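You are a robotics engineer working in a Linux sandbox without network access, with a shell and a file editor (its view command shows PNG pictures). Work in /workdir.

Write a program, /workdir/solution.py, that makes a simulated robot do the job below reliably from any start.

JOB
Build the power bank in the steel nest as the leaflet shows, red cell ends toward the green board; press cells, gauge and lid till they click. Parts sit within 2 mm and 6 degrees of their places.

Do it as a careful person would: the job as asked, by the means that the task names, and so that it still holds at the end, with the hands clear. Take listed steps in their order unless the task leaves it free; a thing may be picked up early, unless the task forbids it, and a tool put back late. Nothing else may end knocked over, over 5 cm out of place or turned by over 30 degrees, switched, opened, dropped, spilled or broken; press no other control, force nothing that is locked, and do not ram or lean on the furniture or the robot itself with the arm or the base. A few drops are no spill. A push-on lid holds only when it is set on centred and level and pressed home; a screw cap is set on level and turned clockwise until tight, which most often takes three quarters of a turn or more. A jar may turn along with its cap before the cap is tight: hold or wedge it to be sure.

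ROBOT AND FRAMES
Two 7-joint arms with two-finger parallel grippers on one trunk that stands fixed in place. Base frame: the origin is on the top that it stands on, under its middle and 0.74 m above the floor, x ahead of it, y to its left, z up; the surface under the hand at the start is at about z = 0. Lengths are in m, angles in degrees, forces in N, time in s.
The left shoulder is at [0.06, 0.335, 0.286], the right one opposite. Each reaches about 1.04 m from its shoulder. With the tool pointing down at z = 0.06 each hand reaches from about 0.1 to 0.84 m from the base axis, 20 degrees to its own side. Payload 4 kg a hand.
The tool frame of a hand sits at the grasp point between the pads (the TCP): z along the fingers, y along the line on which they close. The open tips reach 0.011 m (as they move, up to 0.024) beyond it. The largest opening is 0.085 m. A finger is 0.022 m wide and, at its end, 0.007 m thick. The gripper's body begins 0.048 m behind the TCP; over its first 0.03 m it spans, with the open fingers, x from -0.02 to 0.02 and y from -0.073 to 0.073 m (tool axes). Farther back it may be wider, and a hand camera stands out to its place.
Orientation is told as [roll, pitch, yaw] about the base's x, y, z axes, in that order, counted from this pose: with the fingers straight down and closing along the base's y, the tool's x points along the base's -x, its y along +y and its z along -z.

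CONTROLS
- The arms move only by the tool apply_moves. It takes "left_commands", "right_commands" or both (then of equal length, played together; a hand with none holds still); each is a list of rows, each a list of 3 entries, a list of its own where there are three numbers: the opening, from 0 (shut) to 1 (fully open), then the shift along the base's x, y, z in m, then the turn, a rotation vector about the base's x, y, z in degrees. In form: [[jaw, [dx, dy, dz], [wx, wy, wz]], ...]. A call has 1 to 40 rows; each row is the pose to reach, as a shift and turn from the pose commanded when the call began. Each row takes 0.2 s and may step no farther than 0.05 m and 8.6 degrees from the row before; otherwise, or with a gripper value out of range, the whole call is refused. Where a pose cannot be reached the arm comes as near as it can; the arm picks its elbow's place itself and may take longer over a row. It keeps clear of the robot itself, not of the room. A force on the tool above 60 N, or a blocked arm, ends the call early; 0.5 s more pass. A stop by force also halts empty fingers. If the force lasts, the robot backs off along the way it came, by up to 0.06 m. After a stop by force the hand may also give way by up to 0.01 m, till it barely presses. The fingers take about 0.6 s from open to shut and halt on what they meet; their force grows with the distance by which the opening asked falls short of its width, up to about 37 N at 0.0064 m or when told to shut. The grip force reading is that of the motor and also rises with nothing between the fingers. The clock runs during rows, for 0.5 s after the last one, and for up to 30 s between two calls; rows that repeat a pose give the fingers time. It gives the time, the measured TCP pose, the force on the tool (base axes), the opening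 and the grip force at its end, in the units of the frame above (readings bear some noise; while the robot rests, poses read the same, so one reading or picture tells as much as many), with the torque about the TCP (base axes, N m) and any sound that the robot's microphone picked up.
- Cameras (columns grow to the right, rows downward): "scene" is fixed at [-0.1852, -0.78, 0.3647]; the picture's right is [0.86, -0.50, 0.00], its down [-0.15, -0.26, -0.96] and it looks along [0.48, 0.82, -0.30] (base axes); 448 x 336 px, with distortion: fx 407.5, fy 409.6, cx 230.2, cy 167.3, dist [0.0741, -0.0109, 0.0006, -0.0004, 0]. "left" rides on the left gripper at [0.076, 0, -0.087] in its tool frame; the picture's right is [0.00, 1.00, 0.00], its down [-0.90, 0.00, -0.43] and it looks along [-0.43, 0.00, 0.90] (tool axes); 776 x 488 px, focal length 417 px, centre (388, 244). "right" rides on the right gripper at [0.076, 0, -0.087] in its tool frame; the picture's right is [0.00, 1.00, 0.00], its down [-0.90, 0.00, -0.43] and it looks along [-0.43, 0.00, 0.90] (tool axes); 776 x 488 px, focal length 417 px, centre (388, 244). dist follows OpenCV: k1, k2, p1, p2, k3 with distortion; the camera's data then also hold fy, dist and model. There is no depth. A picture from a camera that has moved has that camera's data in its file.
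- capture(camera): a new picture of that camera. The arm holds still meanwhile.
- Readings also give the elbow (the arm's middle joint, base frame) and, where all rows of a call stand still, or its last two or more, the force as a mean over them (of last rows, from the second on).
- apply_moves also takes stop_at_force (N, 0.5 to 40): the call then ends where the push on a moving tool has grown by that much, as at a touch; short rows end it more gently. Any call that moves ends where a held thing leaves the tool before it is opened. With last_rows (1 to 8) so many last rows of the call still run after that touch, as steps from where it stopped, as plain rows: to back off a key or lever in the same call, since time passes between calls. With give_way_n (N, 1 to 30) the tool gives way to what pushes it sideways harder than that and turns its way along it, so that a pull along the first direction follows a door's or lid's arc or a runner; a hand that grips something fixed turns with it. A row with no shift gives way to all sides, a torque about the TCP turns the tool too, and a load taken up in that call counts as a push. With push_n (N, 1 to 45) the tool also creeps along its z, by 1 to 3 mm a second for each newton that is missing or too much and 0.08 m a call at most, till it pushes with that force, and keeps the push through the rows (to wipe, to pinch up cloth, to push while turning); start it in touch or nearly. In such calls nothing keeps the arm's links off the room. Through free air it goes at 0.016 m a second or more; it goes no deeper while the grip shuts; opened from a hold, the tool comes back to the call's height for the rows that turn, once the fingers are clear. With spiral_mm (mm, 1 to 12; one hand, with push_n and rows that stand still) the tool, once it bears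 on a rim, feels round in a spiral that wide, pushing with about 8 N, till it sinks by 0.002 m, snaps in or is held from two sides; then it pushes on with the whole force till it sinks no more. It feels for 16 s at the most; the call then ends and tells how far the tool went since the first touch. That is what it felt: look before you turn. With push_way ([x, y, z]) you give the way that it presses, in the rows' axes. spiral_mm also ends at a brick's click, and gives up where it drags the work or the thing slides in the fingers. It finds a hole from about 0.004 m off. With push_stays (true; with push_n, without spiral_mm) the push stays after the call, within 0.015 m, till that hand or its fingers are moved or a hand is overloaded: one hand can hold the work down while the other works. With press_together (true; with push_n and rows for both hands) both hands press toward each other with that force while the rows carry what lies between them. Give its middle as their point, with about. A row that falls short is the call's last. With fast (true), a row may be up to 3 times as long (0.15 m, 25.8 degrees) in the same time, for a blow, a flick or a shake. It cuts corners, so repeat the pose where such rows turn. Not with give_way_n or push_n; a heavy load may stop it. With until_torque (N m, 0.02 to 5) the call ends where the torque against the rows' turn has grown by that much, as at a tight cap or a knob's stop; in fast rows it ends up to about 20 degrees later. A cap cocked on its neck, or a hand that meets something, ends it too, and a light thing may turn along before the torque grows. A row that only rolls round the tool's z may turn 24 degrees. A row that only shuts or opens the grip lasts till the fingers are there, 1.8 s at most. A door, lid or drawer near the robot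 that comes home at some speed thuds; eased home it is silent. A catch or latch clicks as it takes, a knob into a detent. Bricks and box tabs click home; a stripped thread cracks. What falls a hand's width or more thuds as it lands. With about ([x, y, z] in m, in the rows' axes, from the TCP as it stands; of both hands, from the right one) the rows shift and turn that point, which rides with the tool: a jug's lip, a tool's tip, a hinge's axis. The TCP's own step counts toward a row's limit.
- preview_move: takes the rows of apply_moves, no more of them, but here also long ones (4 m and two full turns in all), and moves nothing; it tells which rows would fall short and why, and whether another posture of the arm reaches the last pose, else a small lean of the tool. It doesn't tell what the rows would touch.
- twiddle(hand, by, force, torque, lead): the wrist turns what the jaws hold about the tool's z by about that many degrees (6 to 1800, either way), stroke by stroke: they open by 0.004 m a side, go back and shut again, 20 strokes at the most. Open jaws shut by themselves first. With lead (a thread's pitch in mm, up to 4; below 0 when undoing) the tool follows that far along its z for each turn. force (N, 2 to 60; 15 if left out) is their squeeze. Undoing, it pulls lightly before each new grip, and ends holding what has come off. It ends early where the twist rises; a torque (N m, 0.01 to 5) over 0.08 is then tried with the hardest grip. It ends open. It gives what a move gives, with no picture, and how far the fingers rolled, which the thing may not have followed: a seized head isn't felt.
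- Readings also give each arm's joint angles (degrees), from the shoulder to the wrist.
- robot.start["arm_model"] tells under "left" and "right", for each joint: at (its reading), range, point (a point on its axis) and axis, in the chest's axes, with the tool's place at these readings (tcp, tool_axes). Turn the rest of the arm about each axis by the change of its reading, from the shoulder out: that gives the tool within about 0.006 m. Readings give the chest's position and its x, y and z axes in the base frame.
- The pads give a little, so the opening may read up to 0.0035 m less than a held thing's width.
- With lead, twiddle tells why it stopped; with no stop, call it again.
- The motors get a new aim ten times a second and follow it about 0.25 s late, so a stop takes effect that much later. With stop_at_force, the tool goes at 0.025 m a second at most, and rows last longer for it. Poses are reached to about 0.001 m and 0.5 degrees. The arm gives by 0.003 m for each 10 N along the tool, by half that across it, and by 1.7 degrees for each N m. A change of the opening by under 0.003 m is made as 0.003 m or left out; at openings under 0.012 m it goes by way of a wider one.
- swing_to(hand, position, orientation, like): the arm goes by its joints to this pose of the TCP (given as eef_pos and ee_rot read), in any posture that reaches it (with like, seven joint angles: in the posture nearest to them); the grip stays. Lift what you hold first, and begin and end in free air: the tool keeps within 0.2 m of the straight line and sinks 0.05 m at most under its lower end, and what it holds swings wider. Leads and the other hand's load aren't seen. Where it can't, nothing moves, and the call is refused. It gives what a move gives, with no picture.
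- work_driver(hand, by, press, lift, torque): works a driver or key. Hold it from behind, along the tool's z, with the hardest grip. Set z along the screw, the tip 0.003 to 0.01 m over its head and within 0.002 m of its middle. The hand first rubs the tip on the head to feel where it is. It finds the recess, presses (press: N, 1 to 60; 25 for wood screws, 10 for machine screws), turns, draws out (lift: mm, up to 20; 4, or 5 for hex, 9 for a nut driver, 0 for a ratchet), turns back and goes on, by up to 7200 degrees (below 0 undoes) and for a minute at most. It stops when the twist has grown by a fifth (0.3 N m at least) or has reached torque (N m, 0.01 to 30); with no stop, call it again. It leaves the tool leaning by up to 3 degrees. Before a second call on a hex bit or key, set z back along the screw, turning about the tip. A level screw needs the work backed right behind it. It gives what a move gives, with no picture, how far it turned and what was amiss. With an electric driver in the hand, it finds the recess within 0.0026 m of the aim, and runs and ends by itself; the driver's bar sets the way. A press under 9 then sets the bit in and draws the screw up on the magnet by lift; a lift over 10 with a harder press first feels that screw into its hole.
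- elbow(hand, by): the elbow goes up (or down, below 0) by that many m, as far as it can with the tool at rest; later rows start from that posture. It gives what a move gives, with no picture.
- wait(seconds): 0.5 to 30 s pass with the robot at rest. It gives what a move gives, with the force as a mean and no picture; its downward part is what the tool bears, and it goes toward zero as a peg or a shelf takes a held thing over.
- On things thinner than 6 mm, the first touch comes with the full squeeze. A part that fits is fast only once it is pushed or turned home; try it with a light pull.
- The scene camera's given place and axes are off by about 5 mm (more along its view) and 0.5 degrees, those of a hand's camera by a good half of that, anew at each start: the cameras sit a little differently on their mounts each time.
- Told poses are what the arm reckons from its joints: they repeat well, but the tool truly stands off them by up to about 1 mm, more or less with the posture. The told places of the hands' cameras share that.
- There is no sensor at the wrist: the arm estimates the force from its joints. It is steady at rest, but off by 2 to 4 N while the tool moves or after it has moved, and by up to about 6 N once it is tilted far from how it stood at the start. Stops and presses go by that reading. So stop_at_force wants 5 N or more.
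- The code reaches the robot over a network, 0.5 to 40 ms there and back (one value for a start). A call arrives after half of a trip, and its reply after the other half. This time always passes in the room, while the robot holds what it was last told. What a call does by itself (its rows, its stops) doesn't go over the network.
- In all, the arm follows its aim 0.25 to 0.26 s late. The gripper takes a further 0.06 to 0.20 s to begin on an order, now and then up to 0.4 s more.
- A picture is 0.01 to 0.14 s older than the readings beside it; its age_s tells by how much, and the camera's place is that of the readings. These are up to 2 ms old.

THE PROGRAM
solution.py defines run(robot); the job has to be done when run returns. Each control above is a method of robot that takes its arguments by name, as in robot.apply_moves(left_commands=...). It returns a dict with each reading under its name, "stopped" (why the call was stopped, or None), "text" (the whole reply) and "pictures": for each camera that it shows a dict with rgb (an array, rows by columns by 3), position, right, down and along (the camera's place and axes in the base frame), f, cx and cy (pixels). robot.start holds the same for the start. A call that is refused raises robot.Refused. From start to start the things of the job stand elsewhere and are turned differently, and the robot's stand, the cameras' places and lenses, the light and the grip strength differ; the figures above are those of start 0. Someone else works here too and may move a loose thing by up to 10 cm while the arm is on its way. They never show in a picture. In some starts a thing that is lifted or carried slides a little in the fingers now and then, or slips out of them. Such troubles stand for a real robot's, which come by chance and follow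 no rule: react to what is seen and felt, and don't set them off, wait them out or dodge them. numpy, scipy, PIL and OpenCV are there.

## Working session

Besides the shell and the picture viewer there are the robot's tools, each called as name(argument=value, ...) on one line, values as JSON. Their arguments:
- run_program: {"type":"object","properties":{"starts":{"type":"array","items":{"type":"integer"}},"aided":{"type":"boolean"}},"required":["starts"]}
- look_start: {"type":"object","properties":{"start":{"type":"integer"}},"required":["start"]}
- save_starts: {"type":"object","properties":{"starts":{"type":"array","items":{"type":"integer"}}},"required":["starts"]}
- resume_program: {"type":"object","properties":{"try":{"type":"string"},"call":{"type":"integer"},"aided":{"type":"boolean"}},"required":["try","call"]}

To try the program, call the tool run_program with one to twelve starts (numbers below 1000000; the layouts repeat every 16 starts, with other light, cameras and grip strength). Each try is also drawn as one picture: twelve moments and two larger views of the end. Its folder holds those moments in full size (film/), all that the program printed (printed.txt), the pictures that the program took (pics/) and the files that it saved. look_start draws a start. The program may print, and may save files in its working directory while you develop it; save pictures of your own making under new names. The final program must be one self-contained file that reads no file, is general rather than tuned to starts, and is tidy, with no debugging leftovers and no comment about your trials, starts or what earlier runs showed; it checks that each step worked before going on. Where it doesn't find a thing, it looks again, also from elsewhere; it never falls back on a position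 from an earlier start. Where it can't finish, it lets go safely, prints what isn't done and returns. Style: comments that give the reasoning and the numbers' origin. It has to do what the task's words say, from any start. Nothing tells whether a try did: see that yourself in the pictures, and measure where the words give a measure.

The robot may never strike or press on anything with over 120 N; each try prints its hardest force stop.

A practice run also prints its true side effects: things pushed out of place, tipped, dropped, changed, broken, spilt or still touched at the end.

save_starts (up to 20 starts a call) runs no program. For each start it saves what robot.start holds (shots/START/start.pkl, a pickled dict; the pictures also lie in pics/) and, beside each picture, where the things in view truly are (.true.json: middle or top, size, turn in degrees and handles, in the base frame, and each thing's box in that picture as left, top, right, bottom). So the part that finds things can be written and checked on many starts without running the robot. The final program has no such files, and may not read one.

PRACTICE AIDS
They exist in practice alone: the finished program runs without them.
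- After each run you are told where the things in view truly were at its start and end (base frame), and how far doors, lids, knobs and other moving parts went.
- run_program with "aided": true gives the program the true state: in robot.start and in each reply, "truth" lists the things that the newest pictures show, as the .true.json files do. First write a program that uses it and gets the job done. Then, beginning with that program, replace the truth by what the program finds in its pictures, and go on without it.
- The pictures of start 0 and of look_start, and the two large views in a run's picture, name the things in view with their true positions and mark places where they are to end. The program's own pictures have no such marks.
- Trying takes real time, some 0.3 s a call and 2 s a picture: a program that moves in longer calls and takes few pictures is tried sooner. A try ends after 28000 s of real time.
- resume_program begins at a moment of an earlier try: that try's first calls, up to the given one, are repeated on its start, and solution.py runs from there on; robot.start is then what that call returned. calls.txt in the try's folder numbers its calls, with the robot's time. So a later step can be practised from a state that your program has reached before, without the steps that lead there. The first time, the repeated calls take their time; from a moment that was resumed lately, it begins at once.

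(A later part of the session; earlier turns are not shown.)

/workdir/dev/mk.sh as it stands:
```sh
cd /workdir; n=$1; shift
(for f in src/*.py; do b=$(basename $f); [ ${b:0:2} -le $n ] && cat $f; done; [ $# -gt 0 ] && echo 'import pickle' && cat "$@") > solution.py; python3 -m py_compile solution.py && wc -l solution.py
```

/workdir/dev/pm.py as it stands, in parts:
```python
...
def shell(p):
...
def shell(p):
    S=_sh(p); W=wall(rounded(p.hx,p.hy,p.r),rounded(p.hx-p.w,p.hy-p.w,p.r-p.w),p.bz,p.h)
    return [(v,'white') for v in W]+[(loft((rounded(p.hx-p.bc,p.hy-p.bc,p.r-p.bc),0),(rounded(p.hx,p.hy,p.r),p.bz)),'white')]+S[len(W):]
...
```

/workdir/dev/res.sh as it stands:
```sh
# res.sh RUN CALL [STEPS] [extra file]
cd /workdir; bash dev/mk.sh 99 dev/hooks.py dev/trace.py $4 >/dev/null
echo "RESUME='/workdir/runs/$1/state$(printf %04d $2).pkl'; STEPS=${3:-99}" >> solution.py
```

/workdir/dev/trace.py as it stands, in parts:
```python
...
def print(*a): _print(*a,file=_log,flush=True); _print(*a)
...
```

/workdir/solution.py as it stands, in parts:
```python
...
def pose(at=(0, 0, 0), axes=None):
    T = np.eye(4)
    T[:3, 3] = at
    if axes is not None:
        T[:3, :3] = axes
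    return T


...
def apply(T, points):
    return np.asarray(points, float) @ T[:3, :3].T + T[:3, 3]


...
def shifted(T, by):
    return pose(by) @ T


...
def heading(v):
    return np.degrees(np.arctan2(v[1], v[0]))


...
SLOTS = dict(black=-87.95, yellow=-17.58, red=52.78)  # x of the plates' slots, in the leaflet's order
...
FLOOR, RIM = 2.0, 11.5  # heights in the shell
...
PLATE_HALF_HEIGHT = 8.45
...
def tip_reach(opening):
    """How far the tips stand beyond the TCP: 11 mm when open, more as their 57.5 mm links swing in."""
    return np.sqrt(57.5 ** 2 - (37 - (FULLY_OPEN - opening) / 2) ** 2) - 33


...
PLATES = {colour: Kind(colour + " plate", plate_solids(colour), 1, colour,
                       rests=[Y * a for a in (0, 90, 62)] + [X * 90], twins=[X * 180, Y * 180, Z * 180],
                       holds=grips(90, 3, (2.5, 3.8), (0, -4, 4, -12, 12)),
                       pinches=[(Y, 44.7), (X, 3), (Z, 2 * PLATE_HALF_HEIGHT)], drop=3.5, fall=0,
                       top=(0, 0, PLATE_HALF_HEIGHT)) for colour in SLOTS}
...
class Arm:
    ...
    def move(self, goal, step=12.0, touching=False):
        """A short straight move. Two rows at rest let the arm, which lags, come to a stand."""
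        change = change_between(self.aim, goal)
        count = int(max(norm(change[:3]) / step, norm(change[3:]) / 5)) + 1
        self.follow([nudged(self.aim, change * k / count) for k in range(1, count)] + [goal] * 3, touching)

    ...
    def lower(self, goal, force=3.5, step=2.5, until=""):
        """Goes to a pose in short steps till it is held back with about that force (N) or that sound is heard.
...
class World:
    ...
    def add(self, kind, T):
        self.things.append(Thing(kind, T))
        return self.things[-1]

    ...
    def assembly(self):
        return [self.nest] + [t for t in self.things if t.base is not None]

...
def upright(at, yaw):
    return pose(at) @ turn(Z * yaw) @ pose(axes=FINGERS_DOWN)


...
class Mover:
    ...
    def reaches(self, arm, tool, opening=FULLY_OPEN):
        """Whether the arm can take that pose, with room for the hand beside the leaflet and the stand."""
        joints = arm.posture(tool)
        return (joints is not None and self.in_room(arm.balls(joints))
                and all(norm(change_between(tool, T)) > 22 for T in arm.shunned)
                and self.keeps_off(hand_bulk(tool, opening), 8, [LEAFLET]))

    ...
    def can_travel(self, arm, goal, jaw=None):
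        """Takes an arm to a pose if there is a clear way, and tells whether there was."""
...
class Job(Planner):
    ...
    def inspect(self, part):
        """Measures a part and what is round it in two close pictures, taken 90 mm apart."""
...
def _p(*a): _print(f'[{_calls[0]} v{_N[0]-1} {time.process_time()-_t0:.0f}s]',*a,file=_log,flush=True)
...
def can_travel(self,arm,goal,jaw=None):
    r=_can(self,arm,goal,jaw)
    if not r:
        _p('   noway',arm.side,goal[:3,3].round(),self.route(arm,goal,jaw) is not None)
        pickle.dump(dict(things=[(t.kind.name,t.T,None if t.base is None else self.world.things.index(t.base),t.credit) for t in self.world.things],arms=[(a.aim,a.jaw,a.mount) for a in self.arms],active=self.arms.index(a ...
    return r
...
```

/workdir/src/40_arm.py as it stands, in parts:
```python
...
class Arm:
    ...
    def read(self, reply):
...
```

View /workdir/pics/m.png

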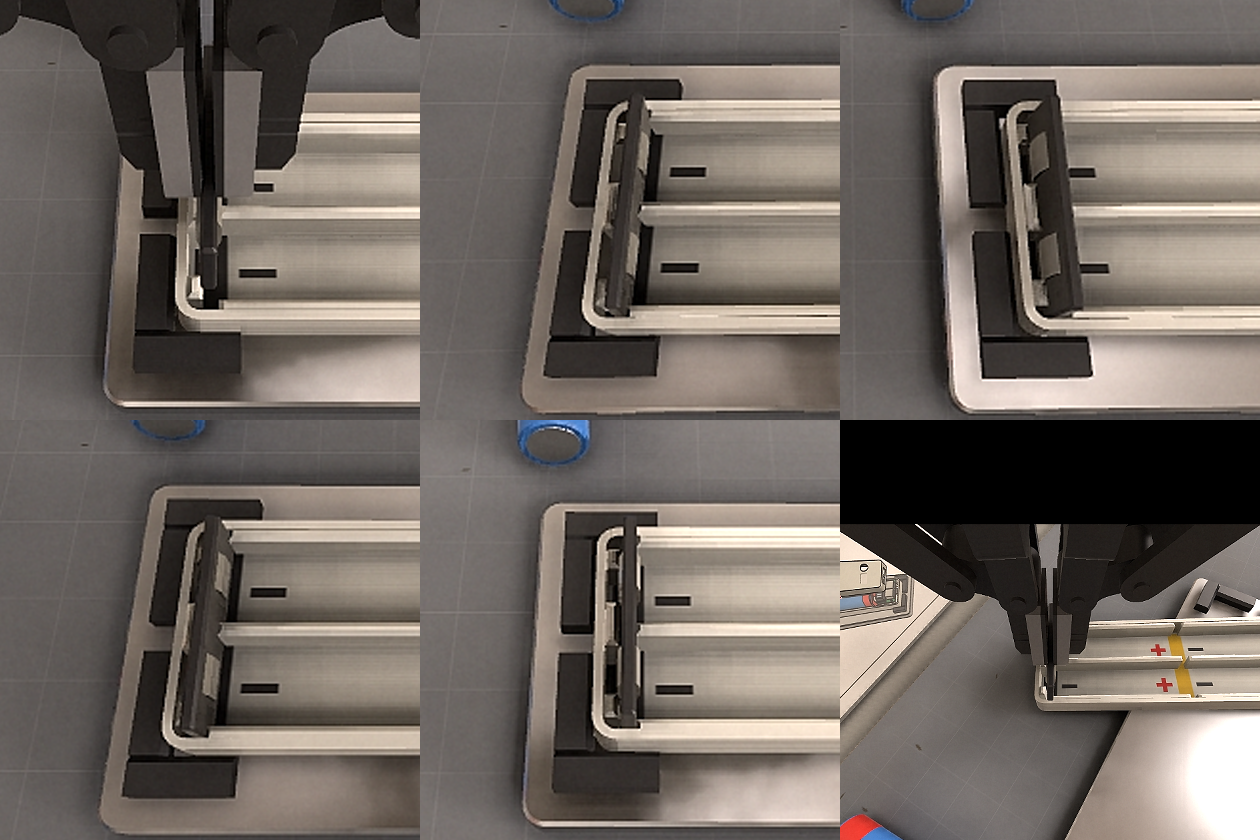

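```bash
cd /workdir; sed -n 62,112p runs/036_start25/log.txt | cut -c1-190; cat src/50_find.py | sed -n 1,342p | grep -n "def " 
```

```text
[181 v25 56s]    load 8 0.46 [ 0.25  0.01  0.04  0.11 -0.13 -0.22] 0.26 
[181 v25 56s]    load 30 0.49 [ 0.85  0.03 -0.72  0.14  0.35 -0.35] 1.23 true-est [-0.3  0.2  1.4] yaw -90.0 tilt 179
[181 v25 56s]    ref nest 0.79 [-0.74 -0.19  0.34  0.06 -0.03 -0.1 ]
[181 v25 56s]    ref shell 0.86 [ 0.   -0.06 -0.04  0.01 -0.01  0.06]
[191 v25 57s]    lower () {'force': 4} short 0.94 F [2.2 2.8 3.2] 
[199 v27 57s]    ref nest 0.79 [ 0.24  0.53 -0.43 -0.03 -0.11 -0.07]
[199 v27 58s]    ref shell 0.82 [-0.02  0.08  0.01  0.06  0.01 -0.01]
[199 v27 58s]    fits 1 [(336, 0.64, 6)]
[199 v27 59s]    fits 19 [(122, 0.47, 28), (82, 0.43, 93)]
[199 v27 60s] seen black plate at [305.9  23.9  28.8] in nest [-87.34   0.33  20.44] [ 1.2  6.  -0.1] right true-est [-0.9  0.1 -0.8] yaw -90.0 tilt 173
[209 v27 60s]    lower (8,) {'step': 2, 'until': 'snap'} short 26.11 F [2.7 0.4 4.5] 
[216 v29 61s]    ref nest 0.79 [ 0.44  0.01  0.1  -0.19  0.09  0.04]
[216 v29 61s]    ref shell 0.81 [ 0.03  0.08 -0.04  0.04 -0.01 -0.  ]
[216 v29 62s]    fits 1 [(325, 0.63, 6)]
[216 v29 63s]    fits 21 [(88, 0.43, 4), (68, 0.44, 90)]
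[216 v29 64s] seen black plate at [306.4  24.1  28. ] in nest [-87.47   0.42  19.78] [ 2.2  5.6 -0.2] right true-est [-1.4 -0.1  0. ] yaw -90.0 tilt 174
[226 v29 64s]    lower (8,) {'step': 2, 'until': 'snap'} short 26.0 F [ 3.5 -0.4  3.3] 
[233 v31 65s]    ref nest 0.78 [0.11 0.07 0.07 0.02 0.02 0.02]
[233 v31 65s]    ref shell 0.81 [ 0.03  0.08 -0.02  0.06 -0.02  0.01]
[233 v31 66s]    fits 1 [(323, 0.63, 6)]
[233 v31 68s]    fits 32 [(86, 0.45, 88)]
[233 v31 69s] seen black plate at [306.3  24.2  27.9] in nest [-87.48   0.22  19.62] [ 3.3  5.2 -0.2] right true-est [-1.3 -0.2 -0.9] yaw -90.0 tilt 174
[242 v31 69s]    lower (8,) {'step': 2, 'until': 'snap'} short 26.22 F [2.1 1.1 4.7] 
[249 v33 70s]    ref nest 0.83 [-0.46 -0.12  0.02  0.13  0.03  0.05]
[249 v33 71s]    ref shell 0.84 [ 0.02  0.05 -0.05  0.05 -0.01  0.02]
[249 v33 71s]    fits 1 [(320, 0.64, 1)]
[249 v33 72s]    fits 17 [(47, 0.4, 85)]
[249 v33 73s] seen black plate at [305.9  24.1  28.2] in nest [-87.53   0.31  19.74] [-0.  -0.  -0.1] right true-est [-0.9 -0.1 -0.2] yaw -90.0 tilt 179
[249 v33 79s] plan right w 3  pen 0 open 17 yaw 0 tilt 0 stage [392.37 -63.52  18.61]
[252 v34 79s]    last look 0.35 [-0.19  0.08 -0.   -0.01 -0.01 -0.03]
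[259 v34 79s]    lower () {'force': 5, 'step': 5} short -0.37 F [1.  0.4 1.4] 
[261 v34 79s] picked 3.2 -1.4
[265 v35 79s]    load 8 0.44 [ 0.08  0.06 -0.11 -0.22 -0.4   0.31] 0.27 
[265 v35 79s]    load 30 0.56 [ 0.56  0.02 -1.15 -1.13 -1.11  0.4 ] 0.81 true-est [-0.2 -0.9  1.6] yaw -150.0 tilt 178
[269 v35 79s]    lower () {'force': 3, 'step': 4} short 8.32 F [4.9 1.8 3. ] 
[273 v35 79s]    lower () {'force': 2.4, 'step': 0.7} short 15.43 lags [0.6 1.  1.7] F [4.4 1.6 4.8] 
[281 v37 79s]    ref nest 0.14 [ 0.32 -0.16  0.11 -0.04  0.02  0.  ]
[287 v39 80s]    ref nest 0.73 [ 0.36 -0.15  0.35  0.05  0.02  0.02]
[287 v39 80s]    ref nest 0.74 [ 0.49 -0.07 -1.32  0.06  0.02 -0.02]
black plate: the nest isn't where it was
[293 v41 80s]    ref nest 0.6 [-0.04 -0.23 -0.15  0.01 -0.01  0.09]
[293 v41 80s]    ref shell 0.04 [ 0.24  0.   -0.    0.    0.    0.12]
[293 v41 80s]    fits 1 [(160, 0.37, 13)]
[293 v41 81s]    fits 13 []
[293 v41 82s] seen black plate at [396.  -64.7  19.7] in nest [ 0.88 90.32 11.08] [-12.4   4.7 -59.7] right true-est [-3.  -1.3  7.3] yaw -153.0 tilt 165
[293 v41 82s] plan right w 3  pen 0 open 17 yaw -60 tilt 13 stage None
[296 v42 82s]    last look 0.43 [-0.73 -1.41 -0.    0.03  0.1   0.74]
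[304 v42 82s]    lower () {'force': 5, 'step': 5} short -0.13 F [3.3 2.1 1.8] 
[306 v42 82s] picked 4.7 0.6
[310 v43 82s]    load 8 0.48 [-0.66  0.26 -0.31  0.37 -0.07 -0.07] 0.27 
[310 v43 82s]    load 30 0.6 [ 1.09  0.09 -5.82  0.8  -1.32  0.11] 1.22 true-est [ 1.7 -0.2 -0.1] yaw -90.0 tilt 177
14:def patches(view, colour):
19:    def square(mm):
45:def on_level(view, pixels, z):
52:def guesses(view, kind, outline, floor):
77:def constellation(marks, spots, slack, least):
96:    def __init__(self):
101:    def add(self, kind, T):
105:    def loose(self, kinds=LOOSE):
108:    def assembly(self):
111:    def carry_along(self, thing, T):
118:    def floor(self, point):
124:    def footprints(self, but=()):
128:    def relief(self, part):
136:        def height(points):
142:    def clearance(self, bodies, but=(), only=None):
157:    def near(self, T, within, kinds):
161:    def measure(self, views, kind, T, spread, but=(), reach=16, frame=np.eye(4), riders=()):
172:        def layout(x):
183:    def spots(self, views, colour, z, sizes):
193:    def find_board(self, views):
202:    def refit_board(self, views):
210:    def find_nest(self, views):
227:    def refit_assembly(self, views):
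244:    def explained(self, view, outline, colour, but, thorough):
255:    def candidates(self, view, kind, but=(), thorough=False):
273:    def good_fits(self, views, kind, poses, least, but=()):
287:    def notice(self, view, sought=None):
303:    def review(self, views, part):
313:        def merit(fit):
```

```bash
cd /workdir; cat > /tmp/b.py <<'E'
import glob,re
for f in sorted(glob.glob('/workdir/runs/0[23]*/log.txt')):
    L=open(f).read().split('\n'); last=None; lows=[]
    for i,l in enumerate(L):
        if '=====' in l: lows=[]
        if re.search(r"lower \(\) \{'force': [48]\}|lower \(8,\)",l): lows.append(re.search(r'short (\S+)',l).group(1))
        if 'seen' in l and 'plate at' in l: last=l
        if 'DONE' in l and 'plate' in l and last:
            m=re.search(r'seen (\w+) plate at \[(.*?)\] in nest \[(.*?)\] \[(.*?)\].*true-est \[(.*?)\] yaw (\S+) tilt (\S+)',last)
            if m:
                z=float(m.group(2).split()[2])+float(m.group(5).split()[2])
                if int(m.group(7))>90 or z>26.6 or len(lows)>1: print(f.split('/')[3],m.group(1),'truez %.1f'%z,'nest',m.group(3).split()[2],'tilt',m.group(7),lows)
E
python3 /tmp/b.py | tail -50; grep -h "DONE.*plate" runs/0[23]*/log.txt | wc -l
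```

```text
021_start14 black truez 27.0 nest 19.16 tilt 1 ['1.49']
021_start5 black truez 26.0 nest 18.58 tilt 2 ['0.77', '24.8']
021_start9 black truez 27.0 nest 19.62 tilt 0 ['2.27']
023_start13 black truez 26.0 nest 18.57 tilt 2 ['0.62', '24.48']
023_start14 black truez 26.0 nest 18.42 tilt 3 ['1.41', '24.61']
023_start9 black truez 27.0 nest 18.7 tilt 179 ['0.19']
026_start1 black truez 27.0 nest 19.63 tilt 2 ['-0.39']
026_start1 red truez 26.0 nest 18.49 tilt 179 ['-0.13']
026_start10 black truez 26.0 nest 18.91 tilt 0 ['1.11', '24.83']
030_start10 black truez 26.0 nest 18.62 tilt 0 ['0.09', '24.96']
030_start10 red truez 26.0 nest 18.07 tilt 180 ['0.63']
030_start3 black truez 26.0 nest 18.77 tilt 3 ['1.76', '25.06']
030_start3 yellow truez 26.0 nest 18.71 tilt 180 ['0.48']
030_start3 red truez 26.0 nest 18.12 tilt 180 ['0.51']
030_start5 black truez 27.0 nest 19.79 tilt 3 ['1.76', '26.13', '25.9']
030_start5 red truez 26.0 nest 18.1 tilt 180 ['0.56']
030_start9 black truez 26.0 nest 17.95 tilt 179 ['1.7', '24.51']
031_start9 black truez 26.0 nest 18.19 tilt 179 ['1.0']
032_start9 red truez 26.0 nest 18.18 tilt 180 ['0.42']
034_start27 black truez 26.0 nest 18.65 tilt 1 ['1.43', '25.02']
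034_start28 black truez 26.0 nest 18.61 tilt 2 ['1.2', '24.3']
034_start31 black truez 26.0 nest 18.72 tilt 0 ['0.96', '25.0']
034_start38 black truez 26.0 nest 19.12 tilt 4 ['0.93', '25.37']
034_start38 yellow truez 26.0 nest 18.36 tilt 0 ['11.16', '10.89', '1.64']
035_start19 black truez 26.0 nest 18.55 tilt 0 ['2.29', '26.06', '24.15']
035_start23 black truez 27.0 nest 19.7 tilt 3 ['2.02']
035_start25 black truez 27.0 nest 19.54 tilt 178 ['1.24']
035_start26 black truez 26.0 nest 18.78 tilt 0 ['1.09', '24.41']
035_start26 red truez 26.0 nest 18.19 tilt 180 ['0.21']
035_start29 black truez 27.0 nest 19.73 tilt 3 ['2.15']
035_start29 red truez 26.0 nest 18.71 tilt 180 ['0.74']
036_start41 black truez 27.0 nest 19.66 tilt 180 ['0.84']
036_start45 black truez 27.0 nest 19.7 tilt 3 ['1.87', '26.27']
036_start45 red truez 26.0 nest 18.49 tilt 180 ['0.6']
88
```

```bash
cd /workdir; cat dev/trace.py dev/hooks.py; ls runs/036_start25 | grep state | head -20 | tr '\n' ' '; grep -n "" runs/036_start25/calls.txt | awk -F'[ :]+' '$0 ~ /./' | sed -n '128,140p' | cut -c1-120
```

```text
# development tracing
import functools
_t0=time.process_time(); _calls=[0]
def _wrap(cls,name,post):
    f=getattr(cls,name)
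    @functools.wraps(f)
    def g(self,*a,**k):
        r=f(self,*a,**k); post(self,r,*a,**k); return r
    setattr(cls,name,g)
_log=open('log.txt','w'); _print=print
def print(*a): _print(*a,file=_log,flush=True); _print(*a)
def _p(*a): _print(f'[{_calls[0]} v{_N[0]-1} {time.process_time()-_t0:.0f}s]',*a,file=_log,flush=True)
def _count(self,r,reply):
    if self.side=='left' or reply.get('time',0)>0: pass
    Arm.reply=reply
PREVIEW_COUNTS=1
class _Robot:
    def __init__(s,r): s._r=r
    def __getattr__(s,n):
        f=getattr(s._r,n)
        if n in('apply_moves','capture','elbow','swing_to','wait'):
            def g(*a,**k):
                r=f(*a,**k); _calls[0]+=1
                if n=='capture': TRUTH['t']=r.get('truth')
                if r.get('stopped') or (r.get('heard') and 'snap' not in str(r['heard'])): _p('!!',r.get('stopped'),r.get('heard'))
                return r
            return g
        if n=='preview_move':
            def g(*a,**k):
                r=f(*a,**k); _calls[0]+=PREVIEW_COUNTS
                if 'short' in r['text']: _p('!! preview',r['text'][:200])
                return r
            return g
        return f
_NAMES={'shell':'power bank shell','lid':'power bank lid','cell':'round cell','gauge':'charge gauge','button':'push button'}
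def _true(kind,T,frame=np.eye(4)):
    c=apply(T,(kind.model.low+kind.model.high)/2); n=_NAMES.get(kind.name,kind.name.replace(' plate',' contact plate'))
    m=[t for t in TRUTH.get('t') or [] if t['name']==n]
    if not m: return ''
    t=min(m,key=lambda t:norm(1000*np.array(t['centre'])-c))
    return f"true-est {((1000*np.array(t['centre'])-c)@frame[:3,:3]).round(1)} yaw {t['yaw']} tilt {t['tilt']}"
def _measure(self,fit,views,kind,T,spread,but=(),reach=16,frame=None,riders=()):
    if any(isinstance(b,Load) for b in but): _p('   load',reach,round(fit.share,2),fit.x,round(fit.doubt[:3].max(),2),_true(kind,fit.T,views[0].tool) if reach>8 else '')
    elif kind is NEST or reach==4: _p('   ref',kind.name,round(fit.share,2),fit.x)
    elif kind in (SHEET,BOARD): _p('  ',kind.name,round(fit.share,2),int(fit.length),fit.x)
    elif reach==10: _p('   last look',round(fit.share,2),fit.x)
_wrap(World,'measure',_measure)
def _review(self,r,views,part):
    b=inv(self.nest.T)@part.T
    _p('seen',part.kind.name,'at',part.T[:3,3].round(1),'in nest',b[:3,3],turn_of(b).round(1),views[0].arm.side,_true(part.kind,part.T))
_wrap(World,'review',_review)
_wrap(World,'good_fits',lambda s,r,views,kind,poses,*a:len(views)>1 and _p('   fits',len(poses),[(int(f.score),float(round(f.share,2)),round(angle_between(f.T[:3,2],Z))) for f in sorted(r,key=lambda f:-f.score)[:5]]))
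_wrap(Planner,'plan',lambda s,r,part,goal:_p('plan None') if r is None else _p('plan',r.arm.side,'w',r.grip.width,'G'*bool(r.grip.grounded),'pen',round(r.grip.penalty,1),'open',r.opening,'yaw',round(yaw_of(r.lying@r.grip.tool)),'tilt',round(angle_between((r.lying@r.grip.tool)[:3,2],-Z)),'stage',None if r.stage is None else r.stage[:3,3]))
LAGS=[]
_wrap(Arm,'move',lambda s,r,*a,**k:LAGS.append((s.tool-s.aim)[2,3]) if k.get('step')==1.3 else None)
def _lowered(s,r,goal,*a,**k):
    _p('   lower',a,k,'short',round(r,2),*(['lags',np.round(LAGS,1)] if k.get('step',9)<=1 else []),'F',s.force,s.heard); LAGS.clear()
_wrap(Arm,'lower',_lowered)
_wrap(Job,'pick',lambda s,r,part,plan:_p('picked',plan.arm.opening,plan.arm.joints[2]))
_install=Job.install
def install(self,kind,base,seat):
    pickle.dump(dict(things=[(t.kind.name,t.T,None if t.base is None else self.world.things.index(t.base),t.credit) for t in self.world.things],arms=[(a.aim,a.jaw,a.mount) for a in self.arms],active=self.arms.index(self.active)),open(f'state{_calls[0]:04d}.pkl','wb'))
    _p('=====',kind.name); part=_install(self,kind,base,seat); _p('DONE',kind.name); return part
Job.install=install
_run=run
RESUME=None
def run(robot):
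    if RESUME is None:
        pickle.dump(dict(robot.start),open('start.pkl','wb')); return _run(_Robot(robot))
    import os
    now=robot.start; r=_Robot(robot); r.start=pickle.load(open(os.path.dirname(RESUME)+'/start.pkl','rb'))
    pickle.dump(r.start,open('start.pkl','wb')); _calls[0]=int(RESUME[-8:-4])
    job=Job(r); s=pickle.load(open(RESUME,'rb')); K={k.name:k for k in LOOSE+[NEST,BOARD,TABLE,LEAFLET,STAND,SHEET]}
    w=job.world; w.things=[Thing(K[n],T) for n,T,b,c in s['things']]
    for t,(n,T,b,c) in zip(w.things,s['things']):
        t.credit=c; t.base=None if b is None else w.things[b]
        if t.base is not None: t.seat=inv(t.base.T)@t.T if t.kind not in(SHELL,CHARGER) else pose(Z*8) if t.kind is SHELL else pose((74,0,11.7))
        if t.kind is NEST: w.nest=t
        if t.kind is BOARD: w.board=t
        if t.kind is STAND: w.stand=t
    for a,(aim,jaw,mount) in zip(job.arms,s['arms']):
        a.read(now); a.aim,a.jaw,a.mount=aim,jaw,mount
        if np.abs(change_between(a.aim,a.tool)).max()>3: a.aim,a.jaw=a.tool,a.opening
        if np.abs(change_between(a.first_tool,a.tool)).max()>30: a.open_views*=5
    job.active=job.arms[s['active']]
    if 'EXPERIMENT' in globals(): return EXPERIMENT(job)
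    fitted={t.kind:t for t in w.assembly()}
    try:
        for kind,base,seat in list(job.steps())[len(w.assembly())-1:][:STEPS]:
            job.last_seen=None; fitted[kind]=job.install(kind,fitted[base],seat)
    except (Trouble,DeadEnd) as t: print('NOT DONE',t)
    job.stand_clear()
STEPS=99
_swing=Arm.swing
def swing(self,goal,joints,h=3):
    before=self.joints; z0=self.aim[:3,3]
    if h==2: _p('   half swing',z0.round(),goal[:3,3].round())
    try: _swing(self,goal,joints,h)
    except Trouble as t:
        if 'refused' in str(t) and h==3: _p('!! refused',self.side,before.round(),joints.round(),z0.round(),goal[:3,3].round(),'other',[a.joints.round() for a in ARMS if a is not self][0])
        raise
    if np.abs(self.joints-joints).max()>15: _p('!! posture',self.side,self.joints.round(),joints.round())
Arm.swing=swing
ARMS=[]; _wrap(Arm,'__init__',lambda s,*a:ARMS.append(s))

_can=Mover.can_travel
def can_travel(self,arm,goal,jaw=None):
    r=_can(self,arm,goal,jaw)
    if not r:
        _p('   noway',arm.side,goal[:3,3].round(),self.route(arm,goal,jaw) is not None)
        pickle.dump(dict(things=[(t.kind.name,t.T,None if t.base is None else self.world.things.index(t.base),t.credit) for t in self.world.things],arms=[(a.aim,a.jaw,a.mount) for a in self.arms],active=self.arms.index(arm),joints=[a.joints for a in self.arms],goal=goal,load=arm.load and (arm.load.kind.name,arm.load.T,arm.load.width)),open(f'noway{_calls[0]:04d}.pkl','wb'))
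    return r
Mover.can_travel=can_travel

_wrap(Job,'nudge',lambda s,r,part:_p('plan dragged',s.active.side,part.T[:3,3].round(),round(angle_between(s.active.aim[:3,2],-Z))))
import time
np.set_printoptions(precision=2,suppress=True,linewidth=170)
_look=Arm.look; _N=[0]; TRUTH={}
def _save(v):
    d={k:x for k,x in v.__dict__.items() if k not in('arm','load')}; d.update(rgb=v.rgb.astype(np.uint8),mount=v.arm.mount,side=v.arm.side,held=None if v.load is None else (v.load.kind.name,v.load.T,v.load.width))
    v.n=_N[0]; pickle.dump(d,open(f'v{_N[0]:03d}.pkl','wb')); _N[0]+=1
def look(self):
    v=_look(self); _save(v); return v
Arm.look=look
state0025.pkl state0060.pkl 128:128 234.8 s apply_moves
129:129 236.5 s apply_moves
130:130 238.4 s apply_moves
131:131 239.6 s apply_moves
132:132 240.7 s apply_moves
133:133 241.8 s apply_moves
134:134 243.0 s apply_moves
135:135 244.1 s apply_moves
136:136 245.2 s apply_moves
137:137 246.4 s apply_moves
138:138 247.5 s apply_moves
139:139 248.6 s apply_moves
140:140 250.6 s apply_moves
```

```bash
cd /workdir; cat src/50_find.py | sed -n 88,342p
```

```text
                if score > most:
                    best, most = pose((origin.real, origin.imag, 0)) @ turn(Z * np.angle(spin, deg=True)), score
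    return best


class World:
    """What is known of the things on the table."""

    def __init__(self):
        self.things = []
        self.stand = self.add(STAND, np.eye(4))
        self.board = self.nest = None

    def add(self, kind, T):
        self.things.append(Thing(kind, T))
        return self.things[-1]

    def loose(self, kinds=LOOSE):
        return [t for t in self.things if t.kind in kinds and t.base is None]

    def assembly(self):
        return [self.nest] + [t for t in self.things if t.base is not None]

    def carry_along(self, thing, T):
        """Gives a thing a new pose, and with it all that has been fitted to it."""
        for other in self.things:
            if other.base is thing:
                self.carry_along(other, T @ inv(thing.T) @ other.T)
        thing.T = T

    def floor(self, point):
        """The height of the table, the board or the assembly under a point."""
        drops = [t.kind.model.cast(apply(inv(t.T), (*point[:2], 100)), -t.T[2:3, :3])[0][0]
                 for t in self.things if t.kind in (TABLE, BOARD, NEST) or t.base is not None]
        return 100 - min(drops + [102])

    def footprints(self, but=()):
        """The things' edges as seen from above, ready to be asked for the nearest one."""
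        return cKDTree(np.vstack([apply(t.T, t.kind.model.points)[:, :2] for t in self.things if t not in but]))

    def relief(self, part):
        """A function that tells the height of all else under points within 90 mm of a part, or up to 1 mm beside them."""
        eye = part.T[:3, 3] * [1, 1, 0] + 5000 * Z  # from so high up the rays are as good as vertical
        rays = box(range(-90, 91), range(-90, 91), (-5000,))
        depth = np.min([t.kind.model.cast(apply(inv(t.T), eye), rays @ t.T[:3, :3])[0] for t in self.things
                        if t is not part and t.kind not in (STAND, LEAFLET)], axis=0)
        heights = cv2.dilate(5000 * (1 - np.minimum(depth, 1.002).reshape(181, 181)), np.ones((3, 3)))

        def height(points):
            cells = np.clip(np.rint(points - eye).astype(int) + 90, 0, 180)
            return heights[cells[..., 0], cells[..., 1]]

        return height

    def clearance(self, bodies, but=(), only=None):
        """The least gap between some bodies and the things, up to 12 mm; below 0 where they overlap."""
        gap = 12.0
        for thing in self.things:
            if thing in but or (only is not None and thing.kind not in only):
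                continue
            shape = thing.kind.model
            for model, T in bodies:
                there = inv(thing.T) @ T
                corners = apply(there, model.corners)
                if np.maximum(shape.low - corners.max(0), corners.min(0) - shape.high).max() < gap:
                    gap = min(gap, -shape.depth_inside(apply(there, model.probes)).max(),
                              -model.depth_inside(apply(inv(there), shape.probes)).max())
        return gap

    def near(self, T, within, kinds):
        return [t for t in self.things if t.kind in kinds
                and norm(t.T[:3, 3] - T[:3, 3]) < within + t.kind.model.high.max()]

    def measure(self, views, kind, T, spread, but=(), reach=16, frame=np.eye(4), riders=()):
        """Fits a thing near the pose T to pictures; spread is in mm and degrees about the axes of frame.

        Riders are things that have been fitted to it, whose edges count as its own.
        """
        others = [t for t in self.near(T, 25 + kind.model.high.max(), LOOSE + [NEST]) if t not in [*but, *riders]]
        scenes = [(v, inv(v.camera), v.hand(but) + [(t.kind.model, inv(v.camera) @ t.T) for t in others])
                  for v in views]
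        members = [(kind.model, np.eye(4))] + [(t.kind.model, t.seat) for t in riders]
        start = inv(frame) @ T

        def layout(x):
            there = frame @ nudged(start, x)
            for view, seen, scene in scenes:
                bodies = [(model, seen @ there @ seat) for model, seat in members]
                for body in bodies:
                    yield view, *body, scene + [other for other in bodies if other is not body]

        fit = Fit(layout, spread, (reach, 5, 3), search=400)
        fit.T = frame @ nudged(start, fit.x)
        return fit

    def spots(self, views, colour, z, sizes):
        """The middles of the patches of one colour and of about these sizes, as if they lay at that height."""
        found = []
        for view in views:
            for outline in patches(view, colour):
                (x, y), radius = cv2.minEnclosingCircle(on_level(view, outline, z)[:, :2].astype(np.float32))
                if sizes[0] < 2 * radius < sizes[1] and all(norm(np.subtract(p, (x, y))) > 5 for p in found):
                    found.append((x, y))
        return found

    def find_board(self, views):
        """The pattern of the 24 pink holders tells where the board is and which way it faces."""
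        marks = [s[:, :2].mean(0) for s in BOARD.model.solids[1:]]
        T = constellation(marks, self.spots(views, "pink", BOARD_TOP + 6, (5, 34)), 3.5, 7)
        if T is not None:
            self.board = self.add(BOARD, T)
            self.refit_board(views)
        return T is not None

    def refit_board(self, views):
        """Measures the board, and the leaflet some 25 mm behind it; if that doesn't show, it gets room all round."""
        T = self.board.T = self.measure(views, BOARD, self.board.T, (1.5, 1.5, 0.7, 0.01, 0.01, 0.4), reach=8).T
        fit = self.measure(views, SHEET, T @ pose(170 * Y), (15, 4, 0.3, 0.01, 0.01, 0.8), reach=50, frame=T)
        places = [fit.T] if fit.share > 0.45 and fit.length > 600 else [T @ pose((x, 162, 0)) for x in (-28, 28)]
        self.things = [t for t in self.things if t.kind not in (TABLE, LEAFLET)]
        self.things += [Thing(TABLE, T)] + [Thing(LEAFLET, place) for place in places]

    def find_nest(self, views):
        """The nest belongs near the board's middle; if it has been pushed, its four black corners give it away."""
        home = self.board.T @ pose((0, -8, BOARD_TOP))
        tried = [home] if self.nest is None else [self.nest.T]
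        corners = constellation(np.multiply(SIGNS, (92.4, 18.4)),
                                self.spots(views, "black", home[2, 3] + 11, (28, 48)), 4.0, 2)
        if corners is not None and norm((corners - home)[:2, 3]) < 160:
            tried.append(shifted(corners, Z * home[2, 3]))
        fit = max((self.measure(views, NEST, T, (3, 3, 1, 0.1, 0.1, 1.5), self.assembly()) for T in tried),
                  key=lambda f: f.share)
        if fit.share < SEEN or fit.length < 300:
            return False
        T = max(NEST.alike(fit.T), key=lambda T: T[:3, 0] @ tried[0][:3, 0])
        self.nest = self.nest or self.add(NEST, T)
        self.carry_along(self.nest, T)
        return True

    def refit_assembly(self, views):
        """Measures the nest, the shell in it and the charger board in that; False if the nest isn't there.

        Each has about 0.3 mm of play in the one before. What is measured in the same picture as a part
        shares the camera's errors with it, so these drop out.
        """
        nest, *carriers = [t for t in self.assembly() if t.kind in (NEST, SHELL, CHARGER)]
        fit = self.measure(views, NEST, nest.T, (1.2, 1.2, 0.8, 0.15, 0.15, 0.4), [nest], riders=carriers[:1])
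        if fit.share < SEEN:
            return False
        self.carry_along(nest, fit.T)
        for thing in carriers:
            T = thing.base.T @ thing.seat
            fit = self.measure(views, thing.kind, T, (0.25, 0.25, 0.1, 0.05, 0.05, 0.2), [thing], reach=4)
            self.carry_along(thing, fit.T if fit.share > 0.25 else T)
        return True

    def explained(self, view, outline, colour, but, thorough):
        """Whether a patch belongs to something known. A thorough search also looks on top of known things."""
        pixels = outline.mean(0) + np.multiply.outer((0.3, 0.7), outline - outline.mean(0)).reshape(-1, 2)
        scene = view.hand() + [(t.kind.model, inv(view.camera) @ t.T) for t in self.things
                               if t not in but and t.kind not in (TABLE, BOARD)]
        depth, shown, _ = look_along(view, scene, pixels)
        known = np.isfinite(depth)
        if thorough:
            known &= (shown == COLOURS[colour]).all(1) | (shown == COLOURS["hand"]).all(1)
        return known.mean() > 0.55

    def candidates(self, view, kind, but=(), thorough=False):
        """The likeliest poses of parts of one kind that a picture shows, apart from the known ones."""
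        size = np.ptp(kind.patch, axis=0).max()
        found = []
        for outline in patches(view, kind.colour):
            flat = on_level(view, outline, 15)
            if 0.3 * size < norm(np.ptp(flat, axis=0)) < 2 * size + 15:
                floors = {round(self.floor(spot)) for spot in circle(6, flat.mean(0)[:2], 5)}
                tried = [guess for floor in floors for guess in guesses(view, kind, outline, floor)]
                if tried and not self.explained(view, outline, kind.colour, but, thorough):
                    found += tried
        poses = []
        for _, T in sorted(found, key=lambda guess: guess[0]):
            gaps = [kind.difference(T, P) for P in poses]
            if not any(d < 6 and a < 20 for d, a in gaps) and sum(d < 0.4 * size + 6 for d, _ in gaps) < 8:
                poses.append(T)
        return poses

    def good_fits(self, views, kind, poses, least, but=()):
        """Fits each pose and keeps those that every picture bears out and that rest on something.

        One picture alone tells the height less well than the floor does.
        """
        tilt = 3 if kind is SHELL else 6
        fits = []
        for T in poses:
            fit = self.measure(views, kind, T, (2, 2, 2.5 if len(views) > 1 else 0.7, tilt, tilt, 3), but)
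            lowest = apply(fit.T, kind.model.corners)[:, 2].min() - self.board.T[2, 3]
            if fit.share > least and fit.length > 25 and min(fit.found - 0.2 * fit.wanted) > -5 and -5 < lowest < 45:
                fits.append(fit)
        return fits

    def notice(self, view, sought=None):
        """Enters the loose parts that a picture shows at new places, and looks harder for a kind that is sought."""
        for kind in LOOSE:
            left = kind.count - sum(t.kind is kind for t in self.assembly()[1:])
            poses = self.candidates(view, kind, thorough=kind is sought) if left else []
            for fit in sorted(self.good_fits([view], kind, poses, kind.plain), key=lambda f: -f.score):
                outline = project(view, apply(inv(view.camera) @ fit.T, kind.patch))
                if (not self.explained(view, outline, kind.colour, (), kind is sought)
                        and all(norm((fit.T - t.T)[:3, 3]) > 16 for t in self.things if t.kind is kind)):
                    self.add(kind, fit.T).credit = fit.share
            # Sightings beyond the number of parts are shadows and the like, unless they are about as good.
            ranked = sorted(self.loose([kind]), key=lambda t: -t.credit)
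            for thing in ranked[left:]:
                if not left or thing.credit < 0.85 * ranked[left - 1].credit:
                    self.things.remove(thing)

    def review(self, views, part):
        """Measures a part in close pictures, in all the ways in which it may lie there, and then its neighbours."""
        kind = part.kind
        fresh = [T for view in views for T in self.candidates(view, kind, [part], thorough=True)]
        known = self.good_fits(views, kind, [part.T], SEEN if part.laid else 0.8 * kind.plain, [part])
        fits = known + self.good_fits(views, kind, fresh, 0.8 * kind.plain, [part])
        if not fits:
            self.things.remove(part)
            raise Trouble(f"the {kind.name} isn't where it was")

        def merit(fit):
            standing = max(T[2, 2] for T in kind.alike(fit.T)) > 0.9  # the usual way, and so the likelier
            return (fit.score / max(f.score for f in fits) - norm((fit.T - part.T)[:3, 3]) / 300
                    + 0.08 * standing + 0.15 * (part.laid and fit in known))

        best = max(fits, key=merit)
        # A small part's lean is hard to see, so it is taken to lie level if that fits about as well.
        T = kind.alike(best.T)[0]
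        axis = T[:3, np.argmax(np.abs(T[2, :3]))]
        lean = np.degrees(np.cross(axis * np.sign(axis[2]), Z))
        if norm(lean) < 9:
            level = self.measure(views, kind, nudged(T, np.r_[0, 0, 0, lean]), (1, 1, 1, 0.1, 0.1, 1), [part], 8)
            best = level if level.score > 0.75 * best.score else best
        part.T, part.credit = best.T, 1.0
        for other in self.near(part.T, 50 + kind.model.high.max(), LOOSE):
            if other is not part and other.base is None:
                fit = self.measure(views, other.kind, other.T, (1.5, 1.5, 1, 2, 2, 2), [other])
                if fit.share > SEEN and fit.length > 60:
                    other.T = fit.T
                elif fit.share < 0.25 and fit.wanted.sum() > 100:
                    self.things.remove(other)
        self.notice(views[0])

        # The arm's told height is off by up to 1 mm from place to place. A part that rests on the table,
        # the board or a pedestal (8 mm each) tells their height better than the board's distant fit.
        rise = (part.corners[:, 2].min() - self.board.T[2, 3] + 4) % BOARD_TOP - 4
        if abs(rise) < 2 and part.corners[:, 2].min() < 19:
            for thing in self.things:
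                if thing.kind in (TABLE, BOARD):
                    thing.T = shifted(thing.T, Z * rise)
```

```bash
cd /workdir; sed -n '196,200p' runs/036_start25/calls.txt; cat > /tmp/exp.py <<'E'
def EXPERIMENT(job):
    w=job.world; kind=PLATES['black']; shell=w.assembly()[1]; seat=pose((SLOTS['black'],0,FLOOR+PLATE_HALF_HEIGHT))
    w.things=[t for t in w.things if t.kind is not kind]; part=w.add(kind,shell.T@seat); part.laid=True
    job.inspect(part); goal=shell.T@seat; arm=job.arms[1]
    point=apply(goal,kind.top); tool=upright(point+Z*tip_reach(0),heading(goal[:3,:3]@Y))
    if not job.reaches(arm,tool): tool=upright(point+Z*tip_reach(0),heading(goal[:3,:3]@Y)+180)
    assert job.can_travel(arm,shifted(tool,Z*14),jaw=0)
    for f in (5,8,12,18,25,35):
        arm.move(shifted(tool,Z*4),step=4,touching=True)
        _p('press',f,arm.lower(shifted(tool,-Z*26),f,step=1)-26)
    arm.move(shifted(tool,Z*15),step=5)
    job.inspect(part)
E
bash dev/res.sh 036_start25 60 99 /tmp/exp.py; sed -i 's/_calls\[0\]=int(RESUME\[-8:-4\])/_calls[0]=199/' solution.py
```

```text
196 345.1 s capture
197 346.6 s swing_to
198 347.7 s apply_moves
199 347.7 s capture
200 353.8 s apply_moves
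```

resume_program(try="036_start25", call=199, aided=true)

```text
start 25: the program ran to its end; ended at 475 s after 107 calls; force stops 0; side effects: none; picture: runs/037_start25/film.png
truly, at the start (base frame, m): power bank shell middle [0.431, -0.078, 0.016], turned -90.0 degrees; black contact plate middle [0.382, -0.008, 0.017], turned 18.0 degrees; yellow contact plate middle [0.383, -0.277, 0.017], turned 102.0 degrees; red contact plate middle [0.158, -0.293, 0.007], turned -23.0 degrees; charger board middle [0.258, -0.229, 0.02], turned 0.0 degrees; round cell middle [0.304, 0.142, 0.017], turned -169.0 degrees; round cell middle [0.389, 0.149, 0.017], turned -94.0 degrees; round cell middle [0.394, 0.046, 0.017], turned 3.0 degrees; round cell middle [0.195, 0.178, 0.017], turned 168.0 degrees; charge gauge middle [0.288, -0.299, 0.02], turned -90.0 degrees; power bank lid middle [0.161, -0.066, 0.013], turned 107.0 degrees; power bank leaflet middle [0.577, -0.084, 0.133], turned -89.0 degrees; assembly nest middle [0.305, -0.064, 0.015], turned -90.0 degrees; battery job board middle [0.313, -0.064, 0.008], turned -90.0 degrees
truly, at the end (base frame, m): power bank shell middle [0.306, -0.063, 0.024], turned -90.0 degrees; black contact plate middle [0.306, 0.024, 0.026], turned -90.0 degrees; yellow contact plate middle [0.383, -0.277, 0.017], turned 102.0 degrees; red contact plate middle [0.157, -0.293, 0.007], turned -24.0 degrees; charger board middle [0.258, -0.229, 0.02], turned 0.0 degrees; round cell middle [0.304, 0.142, 0.017], turned -169.0 degrees; round cell middle [0.389, 0.149, 0.017], turned -93.0 degrees; round cell middle [0.394, 0.046, 0.017], turned 3.0 degrees; round cell middle [0.196, 0.178, 0.017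], turned 168.0 degrees; charge gauge middle [0.288, -0.299, 0.02], turned -90.0 degrees; power bank lid middle [0.161, -0.066, 0.013], turned 107.0 degrees; assembly nest middle [0.306, -0.063, 0.015], turned -90.0 degrees; battery job board middle [0.313, -0.064, 0.008], turned -90.0 degrees; power bank leaflet middle [0.577, -0.084, 0.133], turned -89.0 degrees; microscope job board middle [0.473, -0.064, -0.243], turned -90.0 degrees; phone job board middle [0.473, -0.064, -0.303], turned -90.0 degrees
```

```bash
cd /workdir; grep -E "lower|press|seen" runs/037_start25/log.txt | cut -c1-230
```

```text
[205 v1 4s] seen black plate at [306.2  24.   28.4] in nest [-87.38   0.46  20.19] [ 1.2  6.  -0.1] right true-est [-1.2 -0.  -0.4] yaw -90.0 tilt 173
[216 v1 4s]    lower (5,) {'step': 1} short 26.59 lags [ 0.1 -0.   0.2  1.   1.8  2.8] F [3.1 0.5 2.7] 
[216 v1 4s] press 5 0.589796562598444
[226 v1 4s]    lower (8,) {'step': 1} short 26.29 lags [ 0.1 -0.1  0.2  0.9  1.7  2.7  3.5  4.4] F [5.  1.2 1.3] 
[226 v1 4s] press 8 0.2897965625984469
[240 v1 4s]    lower (12,) {'step': 1} short 24.79 lags [-0.1 -0.1 -0.2  0.3  1.   2.   2.9  3.7  4.6  5.4  5.1  6.1] F [3.9 2.6 3.5] 
[240 v1 4s] press 12 -1.2102034374015531
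[256 v1 5s]    lower (18,) {'step': 1} short 24.59 lags [-0.  -0.   0.1  0.   0.6  1.5  2.4  3.4  4.3  5.3  5.9  6.9  7.9  8.8] F [3.6 1.4 3.8] 
[256 v1 5s] press 18 -1.410203437401556
[275 v1 5s]    lower (25,) {'step': 1} short 24.49 lags [-0.  -0.1  0.1 -0.   0.2  1.1  1.9  2.9  3.8  4.8  5.7  6.7  7.7  8.5  9.5 10.5 11.5] F [1.4 1.6 4.1] 
[275 v1 5s] press 25 -1.5102034374015574
[299 v1 5s]    lower (35,) {'step': 1} short 24.59 lags [ 1.   0.9  0.8  0.9  0.9  1.8  2.6  3.6  4.4  5.4  6.4  7.3  8.2  9.2 10.1 11.1 12.1 13.  13.9 14.9 15.9 16.8] F [2.3 2.3 3.5] 
[299 v1 5s] press 35 -1.410203437401556
[306 v3 9s] seen black plate at [307.1  24.4  26.8] in nest [-87.28   0.26  18.53] [-0.1  0.2  0.1] right true-est [-1.1 -0.4 -0.8] yaw -90.0 tilt 176
```

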